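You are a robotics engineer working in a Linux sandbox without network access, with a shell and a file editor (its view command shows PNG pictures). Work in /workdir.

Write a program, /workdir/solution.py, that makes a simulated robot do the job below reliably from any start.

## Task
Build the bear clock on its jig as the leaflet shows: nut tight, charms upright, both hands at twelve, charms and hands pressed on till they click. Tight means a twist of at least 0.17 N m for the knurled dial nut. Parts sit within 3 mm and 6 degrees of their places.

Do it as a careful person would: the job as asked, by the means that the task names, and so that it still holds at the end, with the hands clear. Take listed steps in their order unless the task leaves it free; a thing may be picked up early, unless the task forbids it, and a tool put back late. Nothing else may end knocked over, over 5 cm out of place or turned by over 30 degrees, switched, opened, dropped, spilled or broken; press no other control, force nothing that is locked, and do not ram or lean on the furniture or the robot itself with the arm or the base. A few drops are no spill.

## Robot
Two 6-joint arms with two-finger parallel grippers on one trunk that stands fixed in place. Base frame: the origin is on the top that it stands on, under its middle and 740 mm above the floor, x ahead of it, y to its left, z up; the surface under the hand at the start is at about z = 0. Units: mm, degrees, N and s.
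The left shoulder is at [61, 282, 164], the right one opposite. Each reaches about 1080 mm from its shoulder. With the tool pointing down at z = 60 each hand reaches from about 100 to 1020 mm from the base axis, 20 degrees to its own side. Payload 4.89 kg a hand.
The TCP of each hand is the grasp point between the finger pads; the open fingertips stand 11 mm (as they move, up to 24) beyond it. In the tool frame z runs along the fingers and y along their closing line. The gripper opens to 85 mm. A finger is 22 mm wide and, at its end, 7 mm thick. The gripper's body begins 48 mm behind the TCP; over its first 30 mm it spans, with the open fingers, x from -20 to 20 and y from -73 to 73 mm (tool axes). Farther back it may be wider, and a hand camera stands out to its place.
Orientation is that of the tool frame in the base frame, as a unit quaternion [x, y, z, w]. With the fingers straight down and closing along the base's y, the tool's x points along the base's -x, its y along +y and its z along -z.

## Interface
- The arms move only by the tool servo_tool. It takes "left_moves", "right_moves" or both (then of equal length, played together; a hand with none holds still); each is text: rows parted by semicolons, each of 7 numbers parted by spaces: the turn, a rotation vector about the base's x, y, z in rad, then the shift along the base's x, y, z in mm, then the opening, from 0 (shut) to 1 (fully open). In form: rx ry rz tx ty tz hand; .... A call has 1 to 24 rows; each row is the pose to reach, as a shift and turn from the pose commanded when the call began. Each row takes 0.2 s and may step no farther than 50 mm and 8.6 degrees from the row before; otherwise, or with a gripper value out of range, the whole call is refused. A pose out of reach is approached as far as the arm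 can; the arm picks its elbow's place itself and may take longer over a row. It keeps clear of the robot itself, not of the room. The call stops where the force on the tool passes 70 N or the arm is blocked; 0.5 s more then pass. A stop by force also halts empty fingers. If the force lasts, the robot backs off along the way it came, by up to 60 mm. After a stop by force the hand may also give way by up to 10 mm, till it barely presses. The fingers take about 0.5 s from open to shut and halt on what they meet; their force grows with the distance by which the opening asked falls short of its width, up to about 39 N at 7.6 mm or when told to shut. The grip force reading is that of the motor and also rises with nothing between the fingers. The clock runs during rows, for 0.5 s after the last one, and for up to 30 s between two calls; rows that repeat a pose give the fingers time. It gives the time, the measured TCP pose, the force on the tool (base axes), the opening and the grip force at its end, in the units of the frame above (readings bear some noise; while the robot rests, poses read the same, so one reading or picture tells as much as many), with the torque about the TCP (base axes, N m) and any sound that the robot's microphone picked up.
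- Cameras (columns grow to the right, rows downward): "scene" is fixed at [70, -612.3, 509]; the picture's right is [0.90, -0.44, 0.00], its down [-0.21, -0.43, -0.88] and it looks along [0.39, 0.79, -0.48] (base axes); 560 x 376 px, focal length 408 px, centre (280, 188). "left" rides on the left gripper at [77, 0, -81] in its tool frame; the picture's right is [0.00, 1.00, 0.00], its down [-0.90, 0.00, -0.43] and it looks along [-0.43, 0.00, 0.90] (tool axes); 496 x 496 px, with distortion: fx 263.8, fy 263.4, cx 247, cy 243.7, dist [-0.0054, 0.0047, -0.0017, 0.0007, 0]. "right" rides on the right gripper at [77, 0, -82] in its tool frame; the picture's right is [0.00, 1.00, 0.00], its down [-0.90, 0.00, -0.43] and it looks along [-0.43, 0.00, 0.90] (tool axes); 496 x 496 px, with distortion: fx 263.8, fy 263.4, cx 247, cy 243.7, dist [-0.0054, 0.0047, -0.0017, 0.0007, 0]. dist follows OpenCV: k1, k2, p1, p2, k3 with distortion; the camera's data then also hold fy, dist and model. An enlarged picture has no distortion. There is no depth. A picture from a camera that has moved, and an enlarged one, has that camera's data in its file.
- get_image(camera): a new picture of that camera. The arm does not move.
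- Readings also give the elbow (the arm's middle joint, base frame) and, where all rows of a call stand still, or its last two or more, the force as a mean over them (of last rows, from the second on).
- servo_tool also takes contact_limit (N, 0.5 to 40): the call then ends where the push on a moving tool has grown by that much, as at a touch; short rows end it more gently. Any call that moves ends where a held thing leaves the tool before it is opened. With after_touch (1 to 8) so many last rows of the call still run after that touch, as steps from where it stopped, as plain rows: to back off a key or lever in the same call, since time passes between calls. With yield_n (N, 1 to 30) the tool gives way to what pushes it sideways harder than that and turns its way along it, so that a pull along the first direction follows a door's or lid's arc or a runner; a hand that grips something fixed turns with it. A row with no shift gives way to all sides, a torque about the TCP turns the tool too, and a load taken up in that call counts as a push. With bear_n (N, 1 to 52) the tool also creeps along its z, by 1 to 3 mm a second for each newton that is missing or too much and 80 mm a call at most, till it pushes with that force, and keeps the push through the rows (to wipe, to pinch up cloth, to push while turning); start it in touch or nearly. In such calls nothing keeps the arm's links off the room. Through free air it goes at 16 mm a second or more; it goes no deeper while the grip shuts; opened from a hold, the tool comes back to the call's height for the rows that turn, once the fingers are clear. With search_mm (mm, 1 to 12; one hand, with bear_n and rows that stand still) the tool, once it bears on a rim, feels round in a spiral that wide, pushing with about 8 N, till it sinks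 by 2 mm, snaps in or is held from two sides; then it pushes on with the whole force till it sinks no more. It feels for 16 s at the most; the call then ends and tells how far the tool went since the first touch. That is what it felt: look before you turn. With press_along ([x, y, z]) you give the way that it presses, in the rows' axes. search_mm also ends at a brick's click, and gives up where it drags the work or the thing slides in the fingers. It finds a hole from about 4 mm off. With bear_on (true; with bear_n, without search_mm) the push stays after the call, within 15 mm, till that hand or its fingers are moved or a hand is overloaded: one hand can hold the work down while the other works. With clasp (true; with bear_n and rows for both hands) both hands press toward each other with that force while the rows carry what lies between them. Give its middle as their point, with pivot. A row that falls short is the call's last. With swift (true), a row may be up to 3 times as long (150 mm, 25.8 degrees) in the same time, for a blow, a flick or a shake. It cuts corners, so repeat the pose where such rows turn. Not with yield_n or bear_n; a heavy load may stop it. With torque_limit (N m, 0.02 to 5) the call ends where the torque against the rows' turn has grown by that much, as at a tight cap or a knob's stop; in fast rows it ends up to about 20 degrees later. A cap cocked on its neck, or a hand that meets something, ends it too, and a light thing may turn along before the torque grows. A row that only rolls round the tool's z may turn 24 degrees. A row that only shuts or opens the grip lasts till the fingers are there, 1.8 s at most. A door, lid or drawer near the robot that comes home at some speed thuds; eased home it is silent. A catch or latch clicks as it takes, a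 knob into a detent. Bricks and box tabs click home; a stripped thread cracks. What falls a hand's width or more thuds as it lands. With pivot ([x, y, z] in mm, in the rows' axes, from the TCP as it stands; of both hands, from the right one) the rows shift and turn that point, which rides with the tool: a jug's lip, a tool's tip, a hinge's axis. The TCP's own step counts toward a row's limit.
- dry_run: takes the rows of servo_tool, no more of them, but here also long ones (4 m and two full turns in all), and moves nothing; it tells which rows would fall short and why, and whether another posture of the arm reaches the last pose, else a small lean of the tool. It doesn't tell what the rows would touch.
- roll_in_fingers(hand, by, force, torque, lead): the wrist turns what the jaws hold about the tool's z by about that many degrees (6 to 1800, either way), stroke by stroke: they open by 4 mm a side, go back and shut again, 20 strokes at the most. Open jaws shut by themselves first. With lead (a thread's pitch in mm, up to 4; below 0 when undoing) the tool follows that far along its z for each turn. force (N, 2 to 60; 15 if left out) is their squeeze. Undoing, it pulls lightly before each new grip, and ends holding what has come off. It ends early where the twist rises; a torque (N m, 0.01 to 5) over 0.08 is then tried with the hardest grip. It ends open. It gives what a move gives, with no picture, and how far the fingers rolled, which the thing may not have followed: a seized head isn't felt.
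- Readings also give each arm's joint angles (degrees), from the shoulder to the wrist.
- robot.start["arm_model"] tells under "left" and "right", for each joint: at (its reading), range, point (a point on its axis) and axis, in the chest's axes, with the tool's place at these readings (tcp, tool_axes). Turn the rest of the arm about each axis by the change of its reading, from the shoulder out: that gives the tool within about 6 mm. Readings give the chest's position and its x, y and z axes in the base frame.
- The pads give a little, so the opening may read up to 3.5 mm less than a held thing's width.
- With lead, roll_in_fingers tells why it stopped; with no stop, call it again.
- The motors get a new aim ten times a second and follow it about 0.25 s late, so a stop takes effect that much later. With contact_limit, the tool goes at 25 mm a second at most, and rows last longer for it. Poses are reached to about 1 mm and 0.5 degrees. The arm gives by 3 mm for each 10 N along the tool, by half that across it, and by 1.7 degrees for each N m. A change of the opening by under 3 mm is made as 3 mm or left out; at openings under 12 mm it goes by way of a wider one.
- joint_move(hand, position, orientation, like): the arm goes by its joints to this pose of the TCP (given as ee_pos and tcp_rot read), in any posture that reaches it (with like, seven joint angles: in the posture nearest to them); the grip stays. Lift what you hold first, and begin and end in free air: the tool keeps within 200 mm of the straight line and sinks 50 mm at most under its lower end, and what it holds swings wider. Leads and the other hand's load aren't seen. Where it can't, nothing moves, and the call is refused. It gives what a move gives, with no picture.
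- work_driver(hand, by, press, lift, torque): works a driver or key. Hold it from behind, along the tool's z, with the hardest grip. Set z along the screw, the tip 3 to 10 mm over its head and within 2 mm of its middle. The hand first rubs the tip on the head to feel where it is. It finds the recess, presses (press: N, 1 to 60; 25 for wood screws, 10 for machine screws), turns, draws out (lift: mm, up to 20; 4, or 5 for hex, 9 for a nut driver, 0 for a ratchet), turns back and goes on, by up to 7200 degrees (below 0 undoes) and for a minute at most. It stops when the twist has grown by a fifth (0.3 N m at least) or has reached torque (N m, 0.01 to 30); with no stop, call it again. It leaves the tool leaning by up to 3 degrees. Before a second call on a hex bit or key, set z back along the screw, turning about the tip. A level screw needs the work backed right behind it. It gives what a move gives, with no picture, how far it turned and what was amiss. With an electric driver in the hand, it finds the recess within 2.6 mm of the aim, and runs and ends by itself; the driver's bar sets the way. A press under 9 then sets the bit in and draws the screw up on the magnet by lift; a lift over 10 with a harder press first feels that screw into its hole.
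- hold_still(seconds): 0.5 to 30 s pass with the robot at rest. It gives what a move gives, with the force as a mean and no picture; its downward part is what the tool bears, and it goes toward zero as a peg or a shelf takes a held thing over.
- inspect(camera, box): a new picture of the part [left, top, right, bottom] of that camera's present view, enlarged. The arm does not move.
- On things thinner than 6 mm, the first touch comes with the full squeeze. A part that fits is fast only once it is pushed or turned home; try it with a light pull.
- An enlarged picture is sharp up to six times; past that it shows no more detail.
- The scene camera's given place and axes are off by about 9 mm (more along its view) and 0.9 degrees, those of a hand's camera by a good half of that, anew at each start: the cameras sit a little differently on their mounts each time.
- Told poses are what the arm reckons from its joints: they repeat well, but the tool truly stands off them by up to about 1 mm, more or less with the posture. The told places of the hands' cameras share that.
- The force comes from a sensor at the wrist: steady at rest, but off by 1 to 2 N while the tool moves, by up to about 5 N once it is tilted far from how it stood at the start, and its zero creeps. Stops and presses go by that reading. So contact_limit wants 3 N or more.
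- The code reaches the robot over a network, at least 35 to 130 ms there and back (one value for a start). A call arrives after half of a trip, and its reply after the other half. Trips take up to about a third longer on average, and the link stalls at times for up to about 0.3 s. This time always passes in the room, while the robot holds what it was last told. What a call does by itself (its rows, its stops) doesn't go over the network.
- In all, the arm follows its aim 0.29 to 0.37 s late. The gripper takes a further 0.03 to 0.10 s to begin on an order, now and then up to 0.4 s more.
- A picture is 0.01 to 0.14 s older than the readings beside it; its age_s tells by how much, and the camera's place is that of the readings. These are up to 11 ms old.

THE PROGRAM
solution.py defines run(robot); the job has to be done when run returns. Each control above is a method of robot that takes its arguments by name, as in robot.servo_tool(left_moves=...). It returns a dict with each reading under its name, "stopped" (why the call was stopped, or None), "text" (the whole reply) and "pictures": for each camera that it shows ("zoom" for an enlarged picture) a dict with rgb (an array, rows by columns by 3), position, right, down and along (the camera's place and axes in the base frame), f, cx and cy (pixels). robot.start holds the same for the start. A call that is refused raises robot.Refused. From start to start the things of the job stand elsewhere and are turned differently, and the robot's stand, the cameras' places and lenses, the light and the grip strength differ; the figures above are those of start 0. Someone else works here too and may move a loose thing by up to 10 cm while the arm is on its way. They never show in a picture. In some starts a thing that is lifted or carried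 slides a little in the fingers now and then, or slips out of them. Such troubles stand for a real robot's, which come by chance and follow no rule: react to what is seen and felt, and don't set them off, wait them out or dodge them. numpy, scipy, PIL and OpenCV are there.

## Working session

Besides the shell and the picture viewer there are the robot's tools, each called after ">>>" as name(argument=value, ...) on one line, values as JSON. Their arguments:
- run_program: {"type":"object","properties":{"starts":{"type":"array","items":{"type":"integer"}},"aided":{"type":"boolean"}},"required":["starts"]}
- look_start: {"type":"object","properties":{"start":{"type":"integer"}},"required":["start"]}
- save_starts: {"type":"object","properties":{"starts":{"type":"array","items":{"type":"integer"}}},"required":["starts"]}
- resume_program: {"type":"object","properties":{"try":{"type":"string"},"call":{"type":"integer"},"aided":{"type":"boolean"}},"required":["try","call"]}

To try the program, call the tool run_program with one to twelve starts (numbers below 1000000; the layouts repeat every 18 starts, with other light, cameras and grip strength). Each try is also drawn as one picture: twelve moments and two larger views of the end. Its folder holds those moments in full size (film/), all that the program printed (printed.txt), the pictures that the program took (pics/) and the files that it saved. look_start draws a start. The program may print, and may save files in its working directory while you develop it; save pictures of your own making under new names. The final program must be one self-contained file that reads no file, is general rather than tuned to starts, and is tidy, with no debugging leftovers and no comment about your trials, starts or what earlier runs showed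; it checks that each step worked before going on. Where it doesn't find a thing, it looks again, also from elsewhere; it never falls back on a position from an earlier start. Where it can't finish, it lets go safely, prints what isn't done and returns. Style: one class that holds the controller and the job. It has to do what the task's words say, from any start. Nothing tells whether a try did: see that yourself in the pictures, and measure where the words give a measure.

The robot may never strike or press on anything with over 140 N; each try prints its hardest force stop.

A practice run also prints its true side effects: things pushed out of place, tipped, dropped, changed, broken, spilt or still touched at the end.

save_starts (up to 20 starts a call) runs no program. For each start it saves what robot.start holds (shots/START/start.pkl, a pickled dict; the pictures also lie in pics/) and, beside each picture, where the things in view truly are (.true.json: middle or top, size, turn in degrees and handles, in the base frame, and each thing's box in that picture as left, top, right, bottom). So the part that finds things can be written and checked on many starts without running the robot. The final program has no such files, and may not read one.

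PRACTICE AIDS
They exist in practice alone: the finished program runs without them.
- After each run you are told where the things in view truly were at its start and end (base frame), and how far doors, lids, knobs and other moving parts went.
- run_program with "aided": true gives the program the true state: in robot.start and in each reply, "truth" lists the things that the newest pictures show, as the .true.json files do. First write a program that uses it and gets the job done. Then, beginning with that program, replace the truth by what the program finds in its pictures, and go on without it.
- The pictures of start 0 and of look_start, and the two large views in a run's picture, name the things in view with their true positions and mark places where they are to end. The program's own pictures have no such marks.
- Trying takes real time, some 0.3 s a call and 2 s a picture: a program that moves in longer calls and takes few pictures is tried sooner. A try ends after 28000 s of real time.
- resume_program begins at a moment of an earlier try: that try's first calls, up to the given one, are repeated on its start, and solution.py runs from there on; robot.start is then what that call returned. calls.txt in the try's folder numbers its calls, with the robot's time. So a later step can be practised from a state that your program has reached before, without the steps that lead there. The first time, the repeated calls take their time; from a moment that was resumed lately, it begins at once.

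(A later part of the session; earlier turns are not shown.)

```bash
cd /workdir; cat src/a_head.py src/b_models.py
```

```text
"""Builds the bear clock: movement, dial, nut, twelve charms, hour hand, minute hand.

Lengths are in mm and angles in degrees. A pose is a 4 x 4 matrix in the base frame. In the
frame of every part, y points to twelve o'clock and z out of the face of the clock.
"""
from functools import partial
from itertools import product
from types import SimpleNamespace as Record

import cv2
import numpy as np
from scipy.spatial.transform import Rotation


# ---------------------------------------------------------------------------- geometry

def shift(x=0.0, y=0.0, z=0.0):
    pose = np.eye(4)
    pose[:3, 3] = x, y, z
    return pose


def twist(change):
    """The pose for a shift (first three numbers) and a rotation vector (last three)."""
    pose = shift(*change[:3])
    pose[:3, :3] = cv2.Rodrigues(np.radians(np.array(change[3:6], float)))[0]
    return pose


def turn(axis, angle):
    return twist([0, 0, 0, *(angle * (axis == name) for name in "xyz")])


def planar(x, y, z, yaw):
    return shift(x, y, z) @ turn("z", yaw)


def inverse(pose):
    return np.linalg.inv(pose)


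def apply(pose, points):
    return np.asarray(points) @ pose[:3, :3].T + pose[:3, 3]


def apply_each(poses, points):
    return points @ poses[:, :3, :3].transpose(0, 2, 1) + poses[:, None, :3, 3]


def unit(vectors):
    return vectors / np.maximum(np.linalg.norm(vectors, axis=-1, keepdims=True), 1e-9)


def wrap(angle, period=360):
    return (angle + period / 2) % period - period / 2


def yaw_of(pose):
    return np.degrees(np.arctan2(pose[1, 0] - pose[0, 1], pose[0, 0] + pose[1, 1]))


def tilt_of(pose):
    return np.degrees(np.arccos(np.clip(pose[2, 2], -1, 1)))


def rotation_between(start, end):
    """The rotation vector (rad, base axes) that turns one pose into the other."""
    return Rotation.from_matrix(end[:3, :3] @ start[:3, :3].T).as_rotvec()


def apart(a, b):
    """Distance and angle between two poses."""
    return np.linalg.norm(a[:3, 3] - b[:3, 3]), np.degrees(np.linalg.norm(rotation_between(a, b)))


def between(start, end, share):
    pose = twist([0, 0, 0, *np.degrees(rotation_between(start, end)) * share]) @ start
    pose[:3, 3] = start[:3, 3] + (end[:3, 3] - start[:3, 3]) * share
    return pose


def line_between(start, end, step, angle):
    """Poses on the straight way to the end, no farther apart than the step and the angle."""
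    count = int(max(np.divide(apart(start, end), (step, angle)))) + 1
    return [between(start, end, (index + 1) / count) for index in range(count)]


def solid(pose, half_x, half_y, low, high, rounding=0.0):
    """An obstacle: a box whose upright edges may be rounded, as far as to a cylinder."""
    return Record(into=inverse(pose @ shift(z=(low + high) / 2)), rounding=rounding,
                  half=np.array([half_x - rounding, half_y - rounding, (high - low) / 2]))


def column(pose, radius, low, high):
    return solid(pose, radius, radius, low, high, radius)


def distance_to(body, points):
    """Signed distance of points from a solid."""
    x, y, z = np.moveaxis(np.abs(apply(body.into, points)) - body.half, -1, 0)
    side = np.hypot(np.maximum(x, 0), np.maximum(y, 0)) + np.minimum(np.maximum(x, y), 0) - body.rounding
    return np.hypot(np.maximum(side, 0), np.maximum(z, 0)) + np.minimum(np.maximum(side, z), 0)


# ---------------------------------------------------------------------------- the robot's build

SIDE = {"left": 1, "right": -1}
OTHER = {"left": "right", "right": "left"}
SHOULDER = {hand: np.array([60.0, 420.0 * side, 164.0]) for hand, side in SIDE.items()}
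UPPER_ARM, FOREARM, SIDE_STEP, WRIST, TOOL = 425.0, 392.0, 134.0, 100.0, 242.0
JOINT_LOW = np.array([-165, -90, 10, -60, 25, -170])
JOINT_HIGH = np.array([165, 108, 158, 265, 155, 170])
PARKED = np.array([90.0, -22, 57, 35, 90, 0])
DOWN = np.diag([-1.0, 1, -1, 1])
FULL_OPENING = 85.0
PICTURE = 496
ROWS = 22
SELF_MARGIN = 22.0
NO_LOAD = np.zeros((0, 4))
STANDOFF = 40.0
PLAY = 10.0
NUDGE = 50.0
RELAYED = 100


def fingertip(opening):
    """How far the fingertips stand beyond the TCP."""
    return np.interp(opening, [15, 30, 45, 60, 85], [24, 23.5, 21.7, 18.8, 11])


def joints_for(hand, poses):
    """The six joint angles for each tool pose, elbow up; NaN where there are none."""
    poses = np.reshape(poses, (-1, 4, 4))
    side, x, z = SIDE[hand], poses[:, :3, 0], poses[:, :3, 2]
    wrist = poses[:, :3, 3] - TOOL * z - SHOULDER[hand]
    with np.errstate(invalid="ignore", divide="ignore"):
        heading = np.arctan2(wrist[:, 1], wrist[:, 0]) + side * np.arcsin(SIDE_STEP / np.hypot(*wrist[:, :2].T))
        ahead = np.stack([np.cos(heading), np.sin(heading), 0 * heading], 1)
        across = np.cross([0, 0, 1], ahead)
        link = unit(np.cross(z, across))
        out, up = ((wrist - WRIST * link) * ahead).sum(1), (wrist - WRIST * link)[:, 2]
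        elbow = np.arccos((out ** 2 + up ** 2 - UPPER_ARM ** 2 - FOREARM ** 2) / (2 * UPPER_ARM * FOREARM))
        lift = np.arctan2(out, up) - np.arctan2(FOREARM * np.sin(elbow), UPPER_ARM + FOREARM * np.cos(elbow))
        joints = np.degrees(np.stack([
            -side * wrap(heading, 2 * np.pi), lift, elbow,
            lift + elbow + np.pi / 2 - np.arctan2((link * ahead).sum(1), link[:, 2]),
            np.pi / 2 + side * np.arcsin((z * across).sum(1)),
            side * np.arctan2((np.cross(link, x) * z).sum(1), -(link * x).sum(1))], 1))
    return joints


def arm_at(hand, joints):
    """The tool poses for rows of joint angles, and spheres that cover the arm's links."""
    q, side = np.radians(np.reshape(joints, (-1, 6))).T[:, :, None], SIDE[hand]
    ahead = np.hstack([np.cos(q[0]), -side * np.sin(q[0]), 0 * q[0]])
    across = np.cross([0, 0, 1], ahead)
    upper, fore, link = (np.sin(a) * ahead + np.cos(a) * np.array([0, 0, 1])
                         for a in (q[1], q[1] + q[2], q[1] + q[2] + np.pi / 2 - q[3]))
    z = np.sin(q[4]) * np.cross(across, link) - side * np.cos(q[4]) * across
    x = -np.cos(q[5]) * link + side * np.sin(q[5]) * np.cross(z, link)
    axes = np.stack([-side * across, upper, fore, link, z], 1)
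    tools = np.tile(np.eye(4), (len(z), 1, 1))
    tools[:, :3, :3] = np.stack([x, np.cross(z, x), z], 2)
    tools[:, :3, 3] = SHOULDER[hand] + np.array([SIDE_STEP, UPPER_ARM, FOREARM, WRIST, TOOL]) @ axes
    return tools, SHOULDER[hand] + LINKS[:, :5] @ axes


# Spheres on the links: steps sideways, along the upper arm, the forearm, the wrist link and the
# tool; then the radius, and the number of the link.
LINKS = np.array(
    [[side, 0, 0, 0, 0, 63, 0] for side in (0, 40, 80, 120, 155)]
    + [[138, along, 0, 0, 0, 54, 0] for along in range(60, 400, 45)]
    + [[side, UPPER_ARM, 0, 0, 0, 62, 1] for side in (10, 55, 100, 145)]
    + [[7, UPPER_ARM, along, 0, 0, 46, 1] for along in range(70, 380, 40)]
    + [[side, UPPER_ARM, FOREARM, 0, 0, 46, 2] for side in (-10, 30, 70, 110)]
    + [[SIDE_STEP, UPPER_ARM, FOREARM, along, 0, 46, 2] for along in (-10, 30, 70)]
    + [[SIDE_STEP, UPPER_ARM, FOREARM, WRIST, along, 45, 3] for along in (-15, 20, 55, 90, 120, 145)], float)


def gripper_spheres(opening):
    """Spheres (x, y, z, radius in the tool frame) that cover the gripper and its camera."""
    pad, tip = opening / 2, fingertip(opening)
    finger = [(x, pad + y, tip, 0) for x in (-11, -5.5, 0, 5.5, 11) for y in (0, 7.5)]
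    finger += [(x, pad + 3.7, tip - z, 4.2) for x in (-7.3, 0, 7.3) for z in (5, 11, 17)]
    finger += [(x, pad + 7, tip - z, 7.5) for x in (-4.5, 4.5) for z in (25, 35)]
    linkage = ((pad + 15, tip - 50), (pad / 2 + 37, tip / 2 - 58), (52 + pad / 5, -78), (pad / 2 + 10, -52), (24, -75))
    finger += [(x, y, z, 15) for x in (-7, 7) for y, z in linkage]
    camera = [(84, -9, -96, 27), (84, 9, -96, 27), (52, 0, -118, 24)]
    return np.vstack([finger, np.array(finger) * [1, -1, 1, 1], camera])


WRIST_ON = np.searchsorted(LINKS[:, 6], 2)
PEDESTALS = [column(shift(x, y), radius, 0, top) for x, y, _ in SHOULDER.values() for radius, top in ((77, 30), (66, 105))]
MAST = [column(np.eye(4), 48, 0, 85), solid(shift(-10), 94, 40, 75, 125, 20), column(shift(-8, 0, 105) @ turn("y", -13), 28, 0, 750),
        column(shift(-8, 0, 105) @ turn("y", -13), 59, 150, 750), solid(shift(-180), 100, 90, 740, 1000)]
STANDING = np.array([(x, y, z, 76 - z / 8) for x, y, _ in SHOULDER.values() for z in (10, 50, 90)]
                    + [(0, 0, 20, 48), (0, 0, 60, 48)] + [(x, 0, 100, 40) for x in (-60, -20, 20, 55)]
                    + [(-8 - 0.23 * z, 0, 105 + z, 26) for z in range(30, 500, 30)])


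def steps_between(hand, a, b, distance, angle):
    """Into how many steps a joint-space line is cut for none to pass the distance or the angle."""
    tools = arm_at(hand, np.linspace(a, b, 13))[0]
    shifts = np.linalg.norm(np.diff(tools[:, :3, 3], axis=0), axis=1)
    turns = np.degrees(Rotation.from_matrix(tools[1:, :3, :3] @ tools[:-1, :3, :3].transpose(0, 2, 1)).magnitude())
    return int(max(12 * shifts.max() / distance, 12 * turns.max() / angle, np.abs(a - b).max() / angle / 1.5)) + 1


# ---------------------------------------------------------------------------- the kit

def ring(radius, count=24, centre=(0, 0), first=0.0):
    angles = np.radians(first + np.arange(count) * 360 / count)
    return np.c_[np.cos(angles), np.sin(angles)] * radius + centre


def rectangle(half_x, half_y, centre=(0, 0)):
    return np.array([[-half_x, -half_y], [half_x, -half_y], [half_x, half_y], [-half_x, half_y]], float) + centre


def mirrored(right_half):
    right_half = np.array(right_half, float)
    return np.vstack([right_half, right_half[-2:0:-1] * [-1, 1]])


def lifted(outline, height):
    return np.c_[outline, np.full(len(outline), height)]


def along(outline, height, count):
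    """Evenly spaced points of a closed outline with its direction there: rows of six numbers."""
    closed = np.vstack([outline, outline[:1]])
    length = np.r_[0, np.cumsum(np.linalg.norm(np.diff(closed, axis=0), axis=1))]
    places = (np.arange(count) + 0.5) * length[-1] / count
    here, before, after = (np.c_[np.interp(places + step, length, closed[:, 0]), np.interp(places + step, length, closed[:, 1])]
                           for step in (0, -0.2, 0.2))
    return np.c_[lifted(here, height), lifted(unit(after - before), 0)]


def circle(radius, height, count, centre=(0, 0)):
    return along(ring(radius, 96, centre), height, count)


def hour_mark(hour):
    """The place of a charm in the dial's frame."""
    return 86 * np.sin(np.radians(30 * hour)), 86 * np.cos(np.radians(30 * hour))


BOARD_TOP, RACK_TOP, NEST_FLOOR, POST_TOP, DIAL_TOP = 12.0, 15.0, 46.2, 61.2, 71.3
POSTS = ring(99.3, 8, first=22.5)
EAR_POSES = [turn("z", bearing) @ shift(115.9, 0, -4.5) for bearing in (48.75, 131.25)]
EARS = np.array([ear[:2, 3] for ear in EAR_POSES])
EAR_WIDTH = 54.0
DIAL_POINTS = lifted(np.vstack([ring(104, 40), ring(60, 14), [[0, 0]], *(ring(22, 8, ear) for ear in EARS)]), -4.5)
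RACK_HOLES = [(56 * (across - 1.5), 56 * (row - 1), 6 - row) for across in range(4) for row in range(3)]

JIG_EDGES = np.vstack([along(rectangle(112, 112), BOARD_TOP, 64), along(rectangle(36.4, 36.4), 52, 24)]
                      + [circle(3.8, 14.3, 8, corner) for corner in rectangle(98, 98)]
                      + [circle(6.5, POST_TOP, 8, post) for post in POSTS])
FULL_WALL_EDGES = np.array([[x, y, 52, 1, 0, 0] for x in range(-10, 11, 2) for y in (-28.8, -36.4)], float)
RACK_EDGES = np.vstack([along(rectangle(112, 84), RACK_TOP, 56)] + [circle(r, RACK_TOP, 8, (x, y)) for x, y, r in RACK_HOLES])
BLOCK_EDGES = along(rectangle(50, 50), 60, 40)
DIAL_EDGES = np.vstack(
    [[row for row in circle(108, 0, 90) if np.linalg.norm(EARS - row[:2], axis=1).min() > 30]]
    + [[row for row in circle(27, 0, 28, ear) if np.hypot(*row[:2]) > 112] for ear in EARS]
    + [circle(5 - hour % 3, 0, 12, hour_mark(hour)) for hour in range(12)]
    + [circle(13.5, 0, 16, (side * 80.2, 91.5)) for side in (1, -1)] + [circle(5.9, 0, 10, (side * 34.4, 22)) for side in (1, -1)])

# How things look from above: outlines painted in turn, 1 for their colour and -1 for its absence.
JIG_PLAN = [(rectangle(126, 126), -1), (rectangle(112, 112), 1), (rectangle(48, 48), 0), (rectangle(34, 34), -1)]
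RACK_PLAN = [(rectangle(126, 98), -1), (rectangle(112, 84), 1)]
BLOCK_PLAN = [(rectangle(76, 76), -1), (rectangle(50, 50), 1)]
DIAL_PLAN = ([(ring(122, 48), -1)] + [(ring(41, 24, ear), -1) for ear in EARS] + [(ring(108, 48), 1)]
             + [(ring(27, 24, ear), 1) for ear in EARS] + [(ring(15, 24, ear * 1.05), -1) for ear in EARS]
             + [(ring(20, 24, (0, -32)), -1)])
LEAFLET_PLAN = [(rectangle(250, 18), -1), (rectangle(210, 9, (0, 9)), 1)]


# The small parts. layers: outlines with the heights between which they stand; length and area: the
# limits of what a picture shows of the part, from any side.
STAR = np.vstack([np.array([[0.87, 15.26], [0, 16.14], [-0.87, 15.26], [-4.63, 7.71], [-5.9, 6.78]]) @ turn("z", -72 * point)[:2, :2]
                  for point in range(5)])
HEART = mirrored([[0, -12.62], [2.22, -11.76], [3.95, -10.14], [8.94, -5.19], [10.54, -3.48], [12.05, -1.67], [13.29, 0.35], [14.14, 2.55],
                  [14.51, 4.87], [14.37, 7.24], [13.17, 9.23], [11.5, 10.83], [9.59, 12.06], [7.26, 12.11], [5.04, 11.47], [3.19, 10.19],
                  [1.83, 8.26], [0, 6.74]]) - [0, 0.45]
BEAR = mirrored([[0, -13.2], [4.28, -13.42], [6.47, -13.28], [8.64, -12.72], [10.67, -11.83], [12.51, -10.63], [14.07, -9.07], [15.09, -7.16],
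                 [15.73, -5.1], [16.04, -2.97], [15.83, -0.9], [15.15, 1.14], [14.9, 3.3], [15.86, 5.2], [16.01, 7.3], [15.63, 9.35],
                 [14.47, 11.03], [12.78, 11.84], [11.01, 12.11], [9.3, 11.53], [7.83, 10.09], [6.55, 8.22], [4.21, 8.38], [0, 8.92]]) + [0, 1.75]
BEAR_FACE = np.vstack([along(ring(1, 48) * [4.84, 3.85] + [0, -4.22], 17.25, 28)] + [circle(1.67, 17.25, 12, (x, 9.32)) for x in (-11.54, 11.54)])
HOUR_BLADE = mirrored([[0, 6], [2.9, 6], [5.45, 35.9], [0, 49.6]])
MINUTE_BLADE = mirrored([[0, 6], [2.85, 6], [3.88, 55], [0, 68.2]])


# Where a part is taken on the pads: how far behind their tips, and how far aside of their middle.
BITES = ((5, 0), (3.2, 0), (1.5, 0), (3.5, 5), (3.5, -5), (2.2, 8.3), (2.2, -8.3))


def grips_on(outline, height, directions):
    """Ways to grip a part by an outline: the tool's pose on it, the width, the pitch and a cost."""
    grips = []
    for direction in directions:
        points = along(outline, 0, 400)[:, :2] @ turn("z", direction)[:2, :2]
        across, depth = points[np.abs(points[:, 0]) <= 11].T
        near, far = across[depth < depth.min() + 0.6], across[depth > depth.max() - 0.6]
        skew = max(0.0, near.min() - far.max(), far.min() - near.max())
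        cost = skew + 2.5 * (max(np.ptp(near), np.ptp(far)) < 8)
        centred = turn("z", direction) @ shift(0, (depth.min() + depth.max()) / 2, height)
        for pitch, (bite, aside) in product(range(-130, 131, 10), BITES) if skew < 6 else ():
            pose = centred @ turn("y", pitch) @ DOWN @ shift(aside, 0, bite - fingertip(np.ptp(depth)))
            grips.append(Record(pose=pose, approach=pose, width=np.ptp(depth), pitch=pitch, plain=aside == 0,
                                cost=cost + (5 - bite + abs(aside)) / 2))
    return grips


def askew(grip, roll):
    """The grip, approached with the pads off the part's plane by an angle: shutting them rights the part."""
    pads = shift(z=fingertip(grip.width) - 4)
    return Record(**{**vars(grip), "approach": grip.pose @ pads @ turn("x", roll) @ inverse(pads), "plain": False})


def shape_of(layers, spacing=1.0):
    edges = []
    for outline, low, high in layers:
        count = int(np.linalg.norm(outline - np.roll(outline, 1, 0), axis=1).sum() / spacing)
        edges += [along(outline, low, count), along(outline, high, count)]
        edges += [[[x, y, z, 0, 0, 1] for x, y in outline] for z in np.arange(low + 0.7, high, 1.4 * spacing)]
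    return Record(layers=layers, edges=np.vstack(edges))


def part_model(layers, length, area, directions=range(0, 360, 6), peg=0.0, period=360, front=(), details=()):
    corners = np.vstack([lifted(outline, z) for outline, *heights in layers for z in heights])
    middle = np.array([0, 0, np.mean(layers[0][1:])])
    return Record(**vars(shape_of(layers, 1.6 if length[1] > 50 else 1.0)), length=length, area=area, period=period,
                  corners=corners, middle=middle, hull=np.vstack([corners, lifted(ring(peg, 8), 0)]),
                  front=np.reshape(front, (-1, 6)), back=circle(peg, 0, 40)[:40 if peg else 0],
                  details=[shape_of(layers, 0.7) for layers in details], grips=grips_on(layers[0][0], middle[2], directions))


def rounded_square(half, radius):
    return np.vstack([ring(radius, 12, corner, 180 + 90 * index)[:4] for index, corner in enumerate(rectangle(half - radius, half - radius))])


SPINDLE = [(ring(5, 16), 23.3, 33.7), (ring(3.1, 12), 33.7, 45.1), (ring(1.5, 8), 45.1, 53.2)]
ACROSS_BLADE = (66, 78, 90, 102, 114, 246, 258, 270, 282, 294)
KINDS = {
    "movement": part_model([(rounded_square(28, 3), 2.9, 14.2), (rectangle(10.2, 11.7, (0, 37.7)), 3, 4), *SPINDLE],
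                           (55, 115), (1500, 6500), (90, 270), details=[SPINDLE]),
    "nut": part_model([(ring(12.35, 36), 0.6, 9.2)], (19, 36), (180, 800), range(0, 360, 15), period=1,
                      front=np.vstack([circle(5.29, 10, 40), circle(11.5, 10, 60)])),
    "bear": part_model([(BEAR, 7.85, 16.3)], (22, 48), (220, 1400), peg=4.8, front=BEAR_FACE),
    "heart": part_model([(HEART, 7.85, 16.3)], (20, 44), (200, 1200), peg=3.8),
    "star": part_model([(STAR, 7.85, 16.3)], (20, 44), (200, 1200), peg=2.8, period=72),
    "hour hand": part_model([(ring(7.97, 28), 0, 9), (HOUR_BLADE, 0.2, 2.7)], (38, 70), (250, 850), ACROSS_BLADE,
                            front=np.vstack([circle(3.05, 9, 20), circle(7.97, 9, 28)])),
    "minute hand": part_model([(ring(7.96, 28), 0, 10.8), (MINUTE_BLADE, 0.2, 2.7)], (45, 92), (250, 950), ACROSS_BLADE,
                              front=circle(7.95, 10.8, 28))}

# How far above its seat a part first meets what it goes on.
ENTRY = {"movement": 6.0, "nut": 22.5, "bear": 7.5, "heart": 7.5, "star": 7.5, "hour hand": 16.5, "minute hand": 8.0}
THREAD, NUT_TORQUE = 5.7, 0.25
NUT_FLIP = shift(z=9.8) @ turn("x", 180)
CLICKING = ("bear", "heart", "star", "hour hand", "minute hand")


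def ear_grips():
    """Ways to grip the dial across an ear, the best first.

    In a deep grip the rim rests on the edges of the fingers. A dial that lies flat allows only a
    shallow grip, in which it swings as on a hinge.
    """
    return [Record(ear=ear, hinged=bite < 5,
                   pose=ear @ turn("y", pitch) @ shift(outward) @ turn("z", flip) @ DOWN @ shift(z=bite - fingertip(EAR_WIDTH)))
            for pitch, outward, bite in ((25, 2.1, 13.5), (12, 0.1, 13.0), (0, -1.4, 12.0), (0, 3.6, 4.3))
            for flip in (0, 180) for ear in EAR_POSES]


def at_ear(grip, change):
    """A change that is given in the frame of the gripped ear, as one of the dial."""
    return grip.ear @ change @ inverse(grip.ear)


# Ways of the ear of a dial that swings: up from lying, about the far rim; and down from hanging to
# above its seat, with its back on the far posts.
RAISING = [shift(*apply(turn("y", -angle), [224, 0, 0]) - [224, 0, 0]) for angle in range(4, 89, 4)]
LAYING = [shift(-245, 0, 255), shift(-240, 0, 190)] + [shift(*apply(turn("y", -angle), [215.5 - angle / 3.65, 0, 4.5]) - [217.4, 0, 5.6])
                                                      for angle in range(88, 27, -4)]


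def jig_solids(pose):
    walls = [solid(pose, 40, 40, 0, NEST_FLOOR - 0.5)] + [solid(pose @ shift(x, y), 11.5, 11.5, 0, 52) for x, y in rectangle(25, 25)]
    return [solid(pose, 112, 112, 0, BOARD_TOP)] + walls + [column(pose @ shift(x, y), 7.5, 0, POST_TOP) for x, y in POSTS]


def dial_solids(pose):
    return [column(pose, 108, -9, 0)] + [column(pose @ shift(x, y), 27, -9, 0) for x, y in EARS]


def leaflet_solids(pose):
    """The leaning sheet and its stand, from the middle of the sheet's foot."""
    return [solid(pose @ turn("x", -27) @ shift(y=40), 215, 45, -20, 302), solid(pose @ shift(y=160), 215, 40, 0, 265)]


def walls(ahead, right, left):
    """Solids that fence the arms in."""
    return [solid(shift(ahead + 500), 500, 3000, 0, 2000), solid(shift(y=min(right, -800) - 500), 3000, 500, 0, 2000),
            solid(shift(y=max(left, 800) + 500), 3000, 500, 0, 2000)]


def unexplored(right, left):
    """Room left for what may stand on a stretch of the bench: low things in front, leaflets behind."""
    return [solid(shift(1000 + start, (right + left) / 2), 1000, (left - right) / 2, 0, top)
            for start, top in ((-200, 85), (300, 160), (560, 275))]
```

```bash
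cd /workdir; cat src/c_vision.py
```

```text
# ---------------------------------------------------------------------------- pictures

def camera_pose(shown):
    left, _, right = np.linalg.svd(np.array([shown["right"], shown["down"], shown["along"]], float).T)
    pose = shift(*shown["position"])
    pose[:3, :3] = left @ right
    return pose


def project(picture, points, camera=None):
    camera = picture.camera if camera is None else camera
    seen = (np.asarray(points) - camera[:3, 3]) @ camera[:3, :3]
    return seen[..., :2] / np.maximum(seen[..., 2:], 1e-3) * picture.focal + picture.centre


def rays(picture, pixels):
    pixels = (np.asarray(pixels, float) - picture.centre) / picture.focal
    return unit(np.concatenate([pixels, np.ones_like(pixels[..., :1])], -1) @ picture.camera[:3, :3].T)


def on_plane(picture, pixels, height):
    lines, eye = rays(picture, pixels), picture.camera[:3, 3]
    return eye + lines * (height - eye[2]) / np.minimum(lines[..., 2:], -1e-3)


def log_colours(rgb, blur=0.8):
    """Per pixel: log of red over green, log of green over blue, and log of the brightness."""
    smooth = cv2.GaussianBlur(np.asarray(rgb, np.float32), (0, 0), blur) + 4
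    red, green, blue = np.moveaxis(np.log(smooth), 2, 0)
    return np.dstack([red - green, green - blue, np.log(smooth.mean(2))])


def table_tint(images):
    """The commonest wooden hue in the images: the table, against which colours are judged."""
    hues = np.vstack([log_colours(rgb)[::8, ::8, :2].reshape(-1, 2) for rgb in images])
    tint = np.array([0.25, 0.27])
    for radius in (0.2, 0.12, 0.08, 0.05, 0.05):
        near = np.linalg.norm(hues - tint, axis=1) < radius
        tint = hues[near].mean(0) if near.any() else tint
    return tint


def colours(rgb, tint):
    """Redness, yellowness and brightness, all zero on the bare table."""
    logs = log_colours(rgb) - np.r_[tint, 0].astype(np.float32)
    table = np.hypot(logs[..., 0], logs[..., 1]) < 0.08
    logs[..., 2] -= np.median(logs[..., 2][table]) if table.mean() > 0.03 else 4.8
    return logs


def ramp(values, zero, one):
    return np.clip((values - zero) / (one - zero), 0, 1)


def sample(image, pixels, outside=0):
    pixels = np.asarray(pixels, np.float32)
    return cv2.remap(image, pixels.reshape(len(pixels), -1, 2), None, cv2.INTER_LINEAR,
                     borderValue=(outside,) * 4).reshape(pixels.shape[:-1] + image.shape[2:])


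def paint(mask, pixels, value=1):
    cv2.fillPoly(mask, [np.round(np.clip(pixels, -4000, 4000) * 8).astype(np.int32)], value, shift=3)


def robot_mask(picture):
    """1 where the picture may show the robot itself."""
    mask = np.zeros((PICTURE, PICTURE), np.uint8)
    pad, tip = picture.opening / 2, fingertip(picture.opening)
    for side in (1, -1):
        corners = [(x, side * y, z) for x in (-11.5, 11.5) for y in (pad - 0.3, pad + 8) for z in (tip + 0.5, tip - 40)]
        paint(mask, cv2.convexHull(project(picture, apply(picture.tool, corners)).astype(np.float32))[:, 0])
    hand = gripper_spheres(picture.opening)[:-3]
    spheres = [np.c_[apply(picture.tool, hand[:, :3]), hand[:, 3]][hand[:, 3] > 5], STANDING]
    spheres += [np.c_[arm_at(name, joints)[1][0], LINKS[:, 5] + 3][:WRIST_ON] for name, joints in picture.joints.items()]
    for *centre, radius in np.vstack(spheres):
        line = np.array(centre) - picture.camera[:3, 3]
        if line @ picture.camera[:3, 2] > 1.2 * radius:
            across = unit(np.cross(line, picture.camera[:3, 0]))
            paint(mask, project(picture, centre + ring(1.04 * radius, 16) @ [across, unit(np.cross(line, across))]))
    return mask


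# ---------------------------------------------------------------------------- finding large things

CELL = 4.0


def pale_wood(picture):
    return ramp(picture.colours[..., 1] - picture.colours[..., 0], 0.05, 0.12)


def dark_wood(picture):
    red, yellow, bright = np.moveaxis(picture.colours, 2, 0)
    return ramp(red + yellow, 0.06, 0.18) * ramp(yellow - red, 0.14, 0.09) * ramp(bright, -0.7, -0.4)


def paper(picture):
    red, yellow, bright = np.moveaxis(picture.colours, 2, 0)
    return ramp(red, -0.07, -0.13) * ramp(red, -0.45, -0.35) * ramp(bright, 0.0, 0.2)


def match_plan(pictures, colour, plan, height, yaws, avoid=()):
    """Where a plan fits best on the pictures as seen from above: (agreement up to 1, pose)."""
    xs, ys = np.arange(-60, 860, CELL), np.arange(-1100, 1400, CELL)
    cells = np.stack([*np.meshgrid(xs, ys), np.full((len(ys), len(xs)), height)], 2)
    total, weight = np.zeros((2, len(ys), len(xs)), np.float32)
    for picture in pictures:
        pixels, free = project(picture, cells), 1 - picture.robot.astype(np.float32)
        total += sample(cv2.blur((2 * colour(picture) - 1).astype(np.float32) * free, (3, 3)), pixels)
        weight += sample(free, pixels)
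    mosaic = total / np.maximum(weight, 1)
    allowed = np.ones(mosaic.shape, np.float32)
    for pose, radius in avoid:
        allowed[np.linalg.norm(cells[..., :2] - pose[:2, 3], axis=2) < radius] = 0
    half = int(np.linalg.norm(np.vstack([outline for outline, _ in plan]), axis=1).max() / CELL) + 1
    best = 0.0, np.eye(4)
    for yaw in yaws:
        template = np.zeros((2 * half + 1, 2 * half + 1), np.float32)
        for outline, value in plan:
            paint(template, outline @ turn("z", yaw)[:2, :2].T / CELL + half, value)
        template /= 2 * np.where(template > 0, (template > 0).sum(), (template < 0).sum())
        _, score, _, (across, down) = cv2.minMaxLoc(cv2.filter2D(mosaic, -1, template, borderType=cv2.BORDER_CONSTANT) * allowed)
        if score > best[0]:
            best = score, planar(xs[across], ys[down], 0, yaw)
    return best


# ---------------------------------------------------------------------------- fitting poses

FLAT, FREE = [0, 1, 5], [0, 1, 2, 3, 4, 5]


def find_edges(picture, field, edges, pose, camera, reach):
    """Looks across each projected edge point for the nearest strong step in the field.

    In a field of one channel only a step from inside to outside counts. Returns the points in
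    view, the pixel found for each, the edge's normal there, and whether there was a step.
    """
    pixels = project(picture, apply(pose, edges[:, :3]), camera)
    tangents = unit(project(picture, apply(pose, edges[:, :3] + 0.1 * edges[:, 3:]), camera) - pixels)
    normals = tangents[:, ::-1] * [-1, 1]
    steps = np.arange(-int(reach) - 3, int(reach) + 4.0)
    lines = pixels[:, None] + steps[:, None] * normals[:, None]
    profile = sum(sample(field, lines + offset * tangents[:, None]) for offset in (-1.5, 0, 1.5)) / 3
    slope = profile[:, :-2] - profile[:, 2:]
    if field.ndim == 3:
        slope = np.linalg.norm(slope, axis=2) / np.clip(0.4 * profile.mean((1, 2)), 22, 50)[:, None]
    steps = steps[1:-1]
    peak = np.argmax((slope * np.exp(-0.5 * (steps / reach) ** 2))[:, 1:-1], 1) + 1
    before, at, after = (slope[np.arange(len(peak)), peak + k] for k in (-1, 0, 1))
    found = (at >= np.maximum(before, after)) & (at > 0.12)
    offsets = steps[peak] + found * 0.5 * (before - after) / np.minimum(before - 2 * at + after, -1e-6)
    free = sample(picture.robot, lines[:, [len(steps) // 2 - 2, len(steps) // 2 + 4]], 1).max(1) == 0
    return edges[free, :3], (pixels + normals * offsets[:, None])[free], normals[free], found[free]


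def fit_pose(pictures, pose, evidence, reaches, free=FREE, calibrate=False, slack=None):
    """Moves a model till its edges lie on those in the pictures.

    evidence(picture, pose) gives the field to search and the model's edges; reaches are the search
    widths (mm), round by round; free names the freedoms, in the model's frame, and slack how far
    they are expected to be off. With calibrate, the camera's error is fitted too. Of several
    pictures each may shift a little, as the arm does not quite stand where it reckons.
    Returns the pose, the share of the edge points that agree, and the camera's error.
    """
    change = np.zeros(12 + 2 * len(pictures))
    free = list(free) + list(range(6, 12)) * calibrate + list(range(12, len(change))) * (len(pictures) > 1)
    stiffness = np.r_[np.full(6, 1e3) if slack is None else slack, [10] * 3, [1] * 3, np.full(2 * len(pictures), 0.25)][free] ** -2.0

    def camera_of(index):
        return pictures[index].camera @ twist(change[6:12]) @ shift(*change[12 + 2 * index:14 + 2 * index])

    def misses(index, grain, points, pixels, normals):
        """How far points miss their edges, and how that changes with each freedom."""
        picture, model, camera = pictures[index], pose @ twist(change[:6]), camera_of(index)
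        seen = apply(inverse(camera) @ model, points)
        flat = seen[:, :2] / seen[:, 2:]
        pull = np.c_[normals, -(normals * flat).sum(1)] * picture.focal / seen[:, 2:]
        push = pull @ camera[:3, :3].T @ model[:3, :3]
        slopes = np.zeros((len(points), len(change)))
        slopes[:, :12] = np.c_[push, np.radians(np.cross(points, push)), -pull, -np.radians(np.cross(seen, pull))]
        slopes[:, 12 + 2 * index:14 + 2 * index] = -pull[:, :2]
        return np.c_[slopes[:, free], ((flat * picture.focal + picture.centre - pixels) * normals).sum(1)] / grain

    agreement = 0.0
    for reach in reaches:
        now, matches, count = pose @ twist(change[:6]), [], 0
        for index, picture in enumerate(pictures):
            scale = picture.focal / np.linalg.norm(now[:3, 3] - picture.camera[:3, 3])
            field, edges = evidence(picture, now)
            if len(edges):
                *match, found = find_edges(picture, field, edges, now, camera_of(index), max(2.0, reach * scale))
                matches.append((index, max(1.0, 0.3 * scale), *(part[found] for part in match)))
                count += len(found)
        if sum(len(match[2]) for match in matches) < 12:
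            return pose, 0.0, np.eye(4)
        for softness in (2.0, 1.4, 1.0, 1.0, 1.0):
            table = np.vstack([misses(*match) for match in matches])
            slopes, miss = table[:, :-1], table[:, -1]
            weighted = slopes.T / (1 + (miss / (softness * max(0.5, reach / 2))) ** 2)
            change[free] -= np.linalg.solve(weighted @ slopes + np.diag(stiffness), weighted @ miss + stiffness * change[free])
        agreement = (np.abs(miss) < 1.2).sum() / count
    return pose @ twist(change[:6]), agreement, twist(change[6:12])


def printed(edges):
    """Evidence for a model whose edges show as any change of colour."""
    return lambda picture, pose: (picture.smooth, edges)


def search(pictures, colour, plan, edges, height, yaws, avoid=(), free=FLAT, calibrate=False):
    """Tries the likeliest places of a large thing against its edges: (merit up to 2, pose)."""
    avoid, best = list(avoid), (0.0, np.eye(4))
    for _ in range(3):
        score, pose = match_plan(pictures, colour, plan, height, yaws, avoid)
        avoid.append((pose, 120))
        pose = shift(z=height * (free == FREE)) @ pose
        pose, agreement, _ = fit_pose(pictures, pose, printed(edges), [14, 9, 6, 4, 3, 2], free, calibrate)
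        if agreement > 0.35 and score + agreement > best[0]:
            best = score + agreement, pose
        if best[0] > 1.25:
            break
    return best


# ---------------------------------------------------------------------------- finding small parts

def membership(picture, kind):
    """How far each pixel has the colour of a kind of part, or, for "other", of anything but wood."""
    red, yellow, bright = np.moveaxis(picture.colours, 2, 0)
    brown = ramp(red - 0.5 * yellow, 0.06, 0.15) * ramp(bright, -1.7, -1.2)
    shaded_brass = ramp(yellow - 1.2 * np.abs(red), 0.25, 0.4)
    shaded_pink = ramp(red - 2 * yellow, 0.35, 0.6) * ramp(red, 0.9, 0.7) * ramp(red, 0.1, 0.2)
    red, yellow = np.exp(red + 0.2) - 1, 1 - np.exp(-yellow - 0.25)
    brass = np.maximum(ramp(yellow - 0.9 * red, 0.22, 0.32), shaded_brass)
    grey = ramp(np.hypot(red, yellow), 0.19, 0.09)
    return {"bear": lambda: brown * ramp(yellow - 0.15 * red, 0.0, 0.04),
            "heart": lambda: np.maximum(ramp(red, 0.08, 0.2) * ramp(-yellow - 0.1 * red, -0.04, 0.04), shaded_pink),
            "star": lambda: ramp(-red, 0.0, 0.1) * ramp(-yellow, 0.0, 0.12),
            "nut": lambda: brass,
            "minute hand": lambda: ramp(red, 0.3, 0.55) * ramp(np.abs(yellow / np.maximum(red, 0.1)), 0.2, 0.1),
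            "hour hand": lambda: grey * ramp(bright, 0.35, 0.15),
            "movement": lambda: np.maximum(grey, brass),
            "other": lambda: np.max([brown, brass, grey, ramp(-red, 0.0, 0.1)], 0)}[kind]().astype(np.float32)


def blobs(picture, kind, depth):
    """Outlines (pixels) of the patches of a kind's colour, for things about depth mm from the camera."""
    grain = picture.focal / depth
    soft = cv2.GaussianBlur(membership(picture, kind) * (1 - picture.robot), (0, 0), 0.6 * grain)
    brush = cv2.getStructuringElement(cv2.MORPH_ELLIPSE, (2 * int(1.2 * grain + 0.5) + 1,) * 2)
    mask = cv2.morphologyEx((soft > 0.5).astype(np.uint8), cv2.MORPH_CLOSE, brush)
    outlines = []
    for outline in cv2.findContours(mask, cv2.RETR_EXTERNAL, cv2.CHAIN_APPROX_NONE)[0]:
        left, top, width, height = cv2.boundingRect(outline)
        if 2.2 * mask[top:top + height, left:left + width].sum() > cv2.contourArea(outline) > 60 * grain ** 2:
            outlines.append(outline[:, 0].astype(np.float32))
    return outlines


def silhouette(picture, layers, pose):
    mask = np.zeros((PICTURE, PICTURE), np.uint8)
    for outline, *heights in layers:
        bottom, top = (project(picture, apply(pose, lifted(outline, z))) for z in heights)
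        for face in [bottom, top, *np.stack([bottom, top, np.roll(top, 1, 0), np.roll(bottom, 1, 0)], 1)]:
            paint(mask, face, 255)
    return mask


def contour_edges(picture, shape, pose):
    """The edge points of a shape that form its contour in the picture, each with the outside on its left."""
    pixels = project(picture, apply(pose, shape.edges[:, :3]))
    normals = unit(project(picture, apply(pose, shape.edges[:, :3] + 0.1 * shape.edges[:, 3:])) - pixels)[:, ::-1] * [-1, 1]
    behind, ahead = sample(silhouette(picture, shape.layers, pose), pixels[:, None] + np.array([[-1.6], [1.6]]) * normals[:, None]).T / 255
    return np.c_[shape.edges[:, :3], shape.edges[:, 3:] * np.sign(behind - ahead)[:, None]][np.abs(behind - ahead) > 0.6]


def fit_part(pictures, kind, pose, slack, axes=np.eye(4), by_colour=False):
    """Fits a part to the edges in the pictures; returns its pose and a merit up to 1.

    slack tells how far it may be off, along and about the axes. by_colour first draws a rough pose
    on to the patch of the part's colour, and counts the colour in the merit.
    """
    model, centring = KINDS[kind], shift(*KINDS[kind].middle)
    centring[:3, :3] = pose[:3, :3].T @ axes[:3, :3]
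    back = inverse(centring)

    def centred(edges):
        return np.c_[apply(back, edges[:, :3]), edges[:, 3:] @ centring[:3, :3]]

    def coloured(picture, now):
        if kind not in picture.fields:
            picture.fields[kind] = cv2.GaussianBlur(membership(picture, kind), (0, 0), 1.2)
        return picture.fields[kind], centred(contour_edges(picture, model, now @ back))

    def sharp(picture, now):
        facing = apply(inverse(now @ back), picture.camera[:3, 3])[2] > model.middle[2]
        edges = [contour_edges(picture, shape, now @ back) for shape in [model] + model.details * int(facing)]
        return picture.smooth, centred(np.vstack(edges + [model.front if facing else model.back]))

    now = pose @ centring
    if by_colour:
        now = fit_pose(pictures, now, coloured, (4, 2.5, 1.5), slack=np.divide(slack, [1, 1, 1, 20, 20, 1]))[0]
    now, merit, _ = fit_pose(pictures, now, sharp, (3.0, 2.0, 1.5, 0.9, 0.6, 0.4)[by_colour:], slack=slack)
    if by_colour:
        shown = np.concatenate([picture.fields[kind][silhouette(picture, model.layers, now @ back) > 0] for picture in pictures])
        merit *= ramp(shown.sum() / max(1, len(shown)), 0.1, 0.45)
    return now @ back, merit


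def attitudes(period):
    """Rotations that cover all ways in which a part can lie."""
    leans = [(0, 1), (15, 6), (31, 12), (46, 16), (68, 16), (90, 20), (115, 14), (140, 10), (165, 4), (180, 1)]
    return Rotation.from_euler("ZXZ", [(bearing, lean, yaw - bearing) for lean, count in leans[:6 if period == 1 else None]
                                       for bearing in np.arange(count) * 360 / count for yaw in range(0, period, 12)], degrees=True).as_matrix()


def guess_poses(views, kind, near):
    """Poses of a part with how badly its hull then misses the patches (mm); views are (picture, outline)."""
    directions, reaches = [], []
    for picture, outline in views:
        eye = picture.camera[:3, 3]
        sight = unit(near - eye)
        across = unit(np.cross(sight, picture.camera[:3, 0]))
        lines = rays(picture, outline)
        directions.append(ring(1, 24) @ [across, np.cross(sight, across)])
        reaches.append(((eye + lines * ((near - eye) @ sight) / (lines @ sight)[:, None] - near) @ directions[-1].T).max(0))
    directions, model = np.vstack(directions), KINDS[kind]
    turns = attitudes(model.period)
    missing = np.concatenate(reaches) - (model.corners - model.middle).dot(np.einsum("nij,ki->njk", turns, directions)).max(0)
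    offsets = missing @ np.linalg.pinv(directions, 0.05).T
    poses = np.tile(np.eye(4), (len(turns), 1, 1))
    poses[:, :3, :3], poses[:, :3, 3] = turns, near + offsets - turns @ model.middle
    return poses, np.abs(missing - offsets @ directions.T).mean(1)
```

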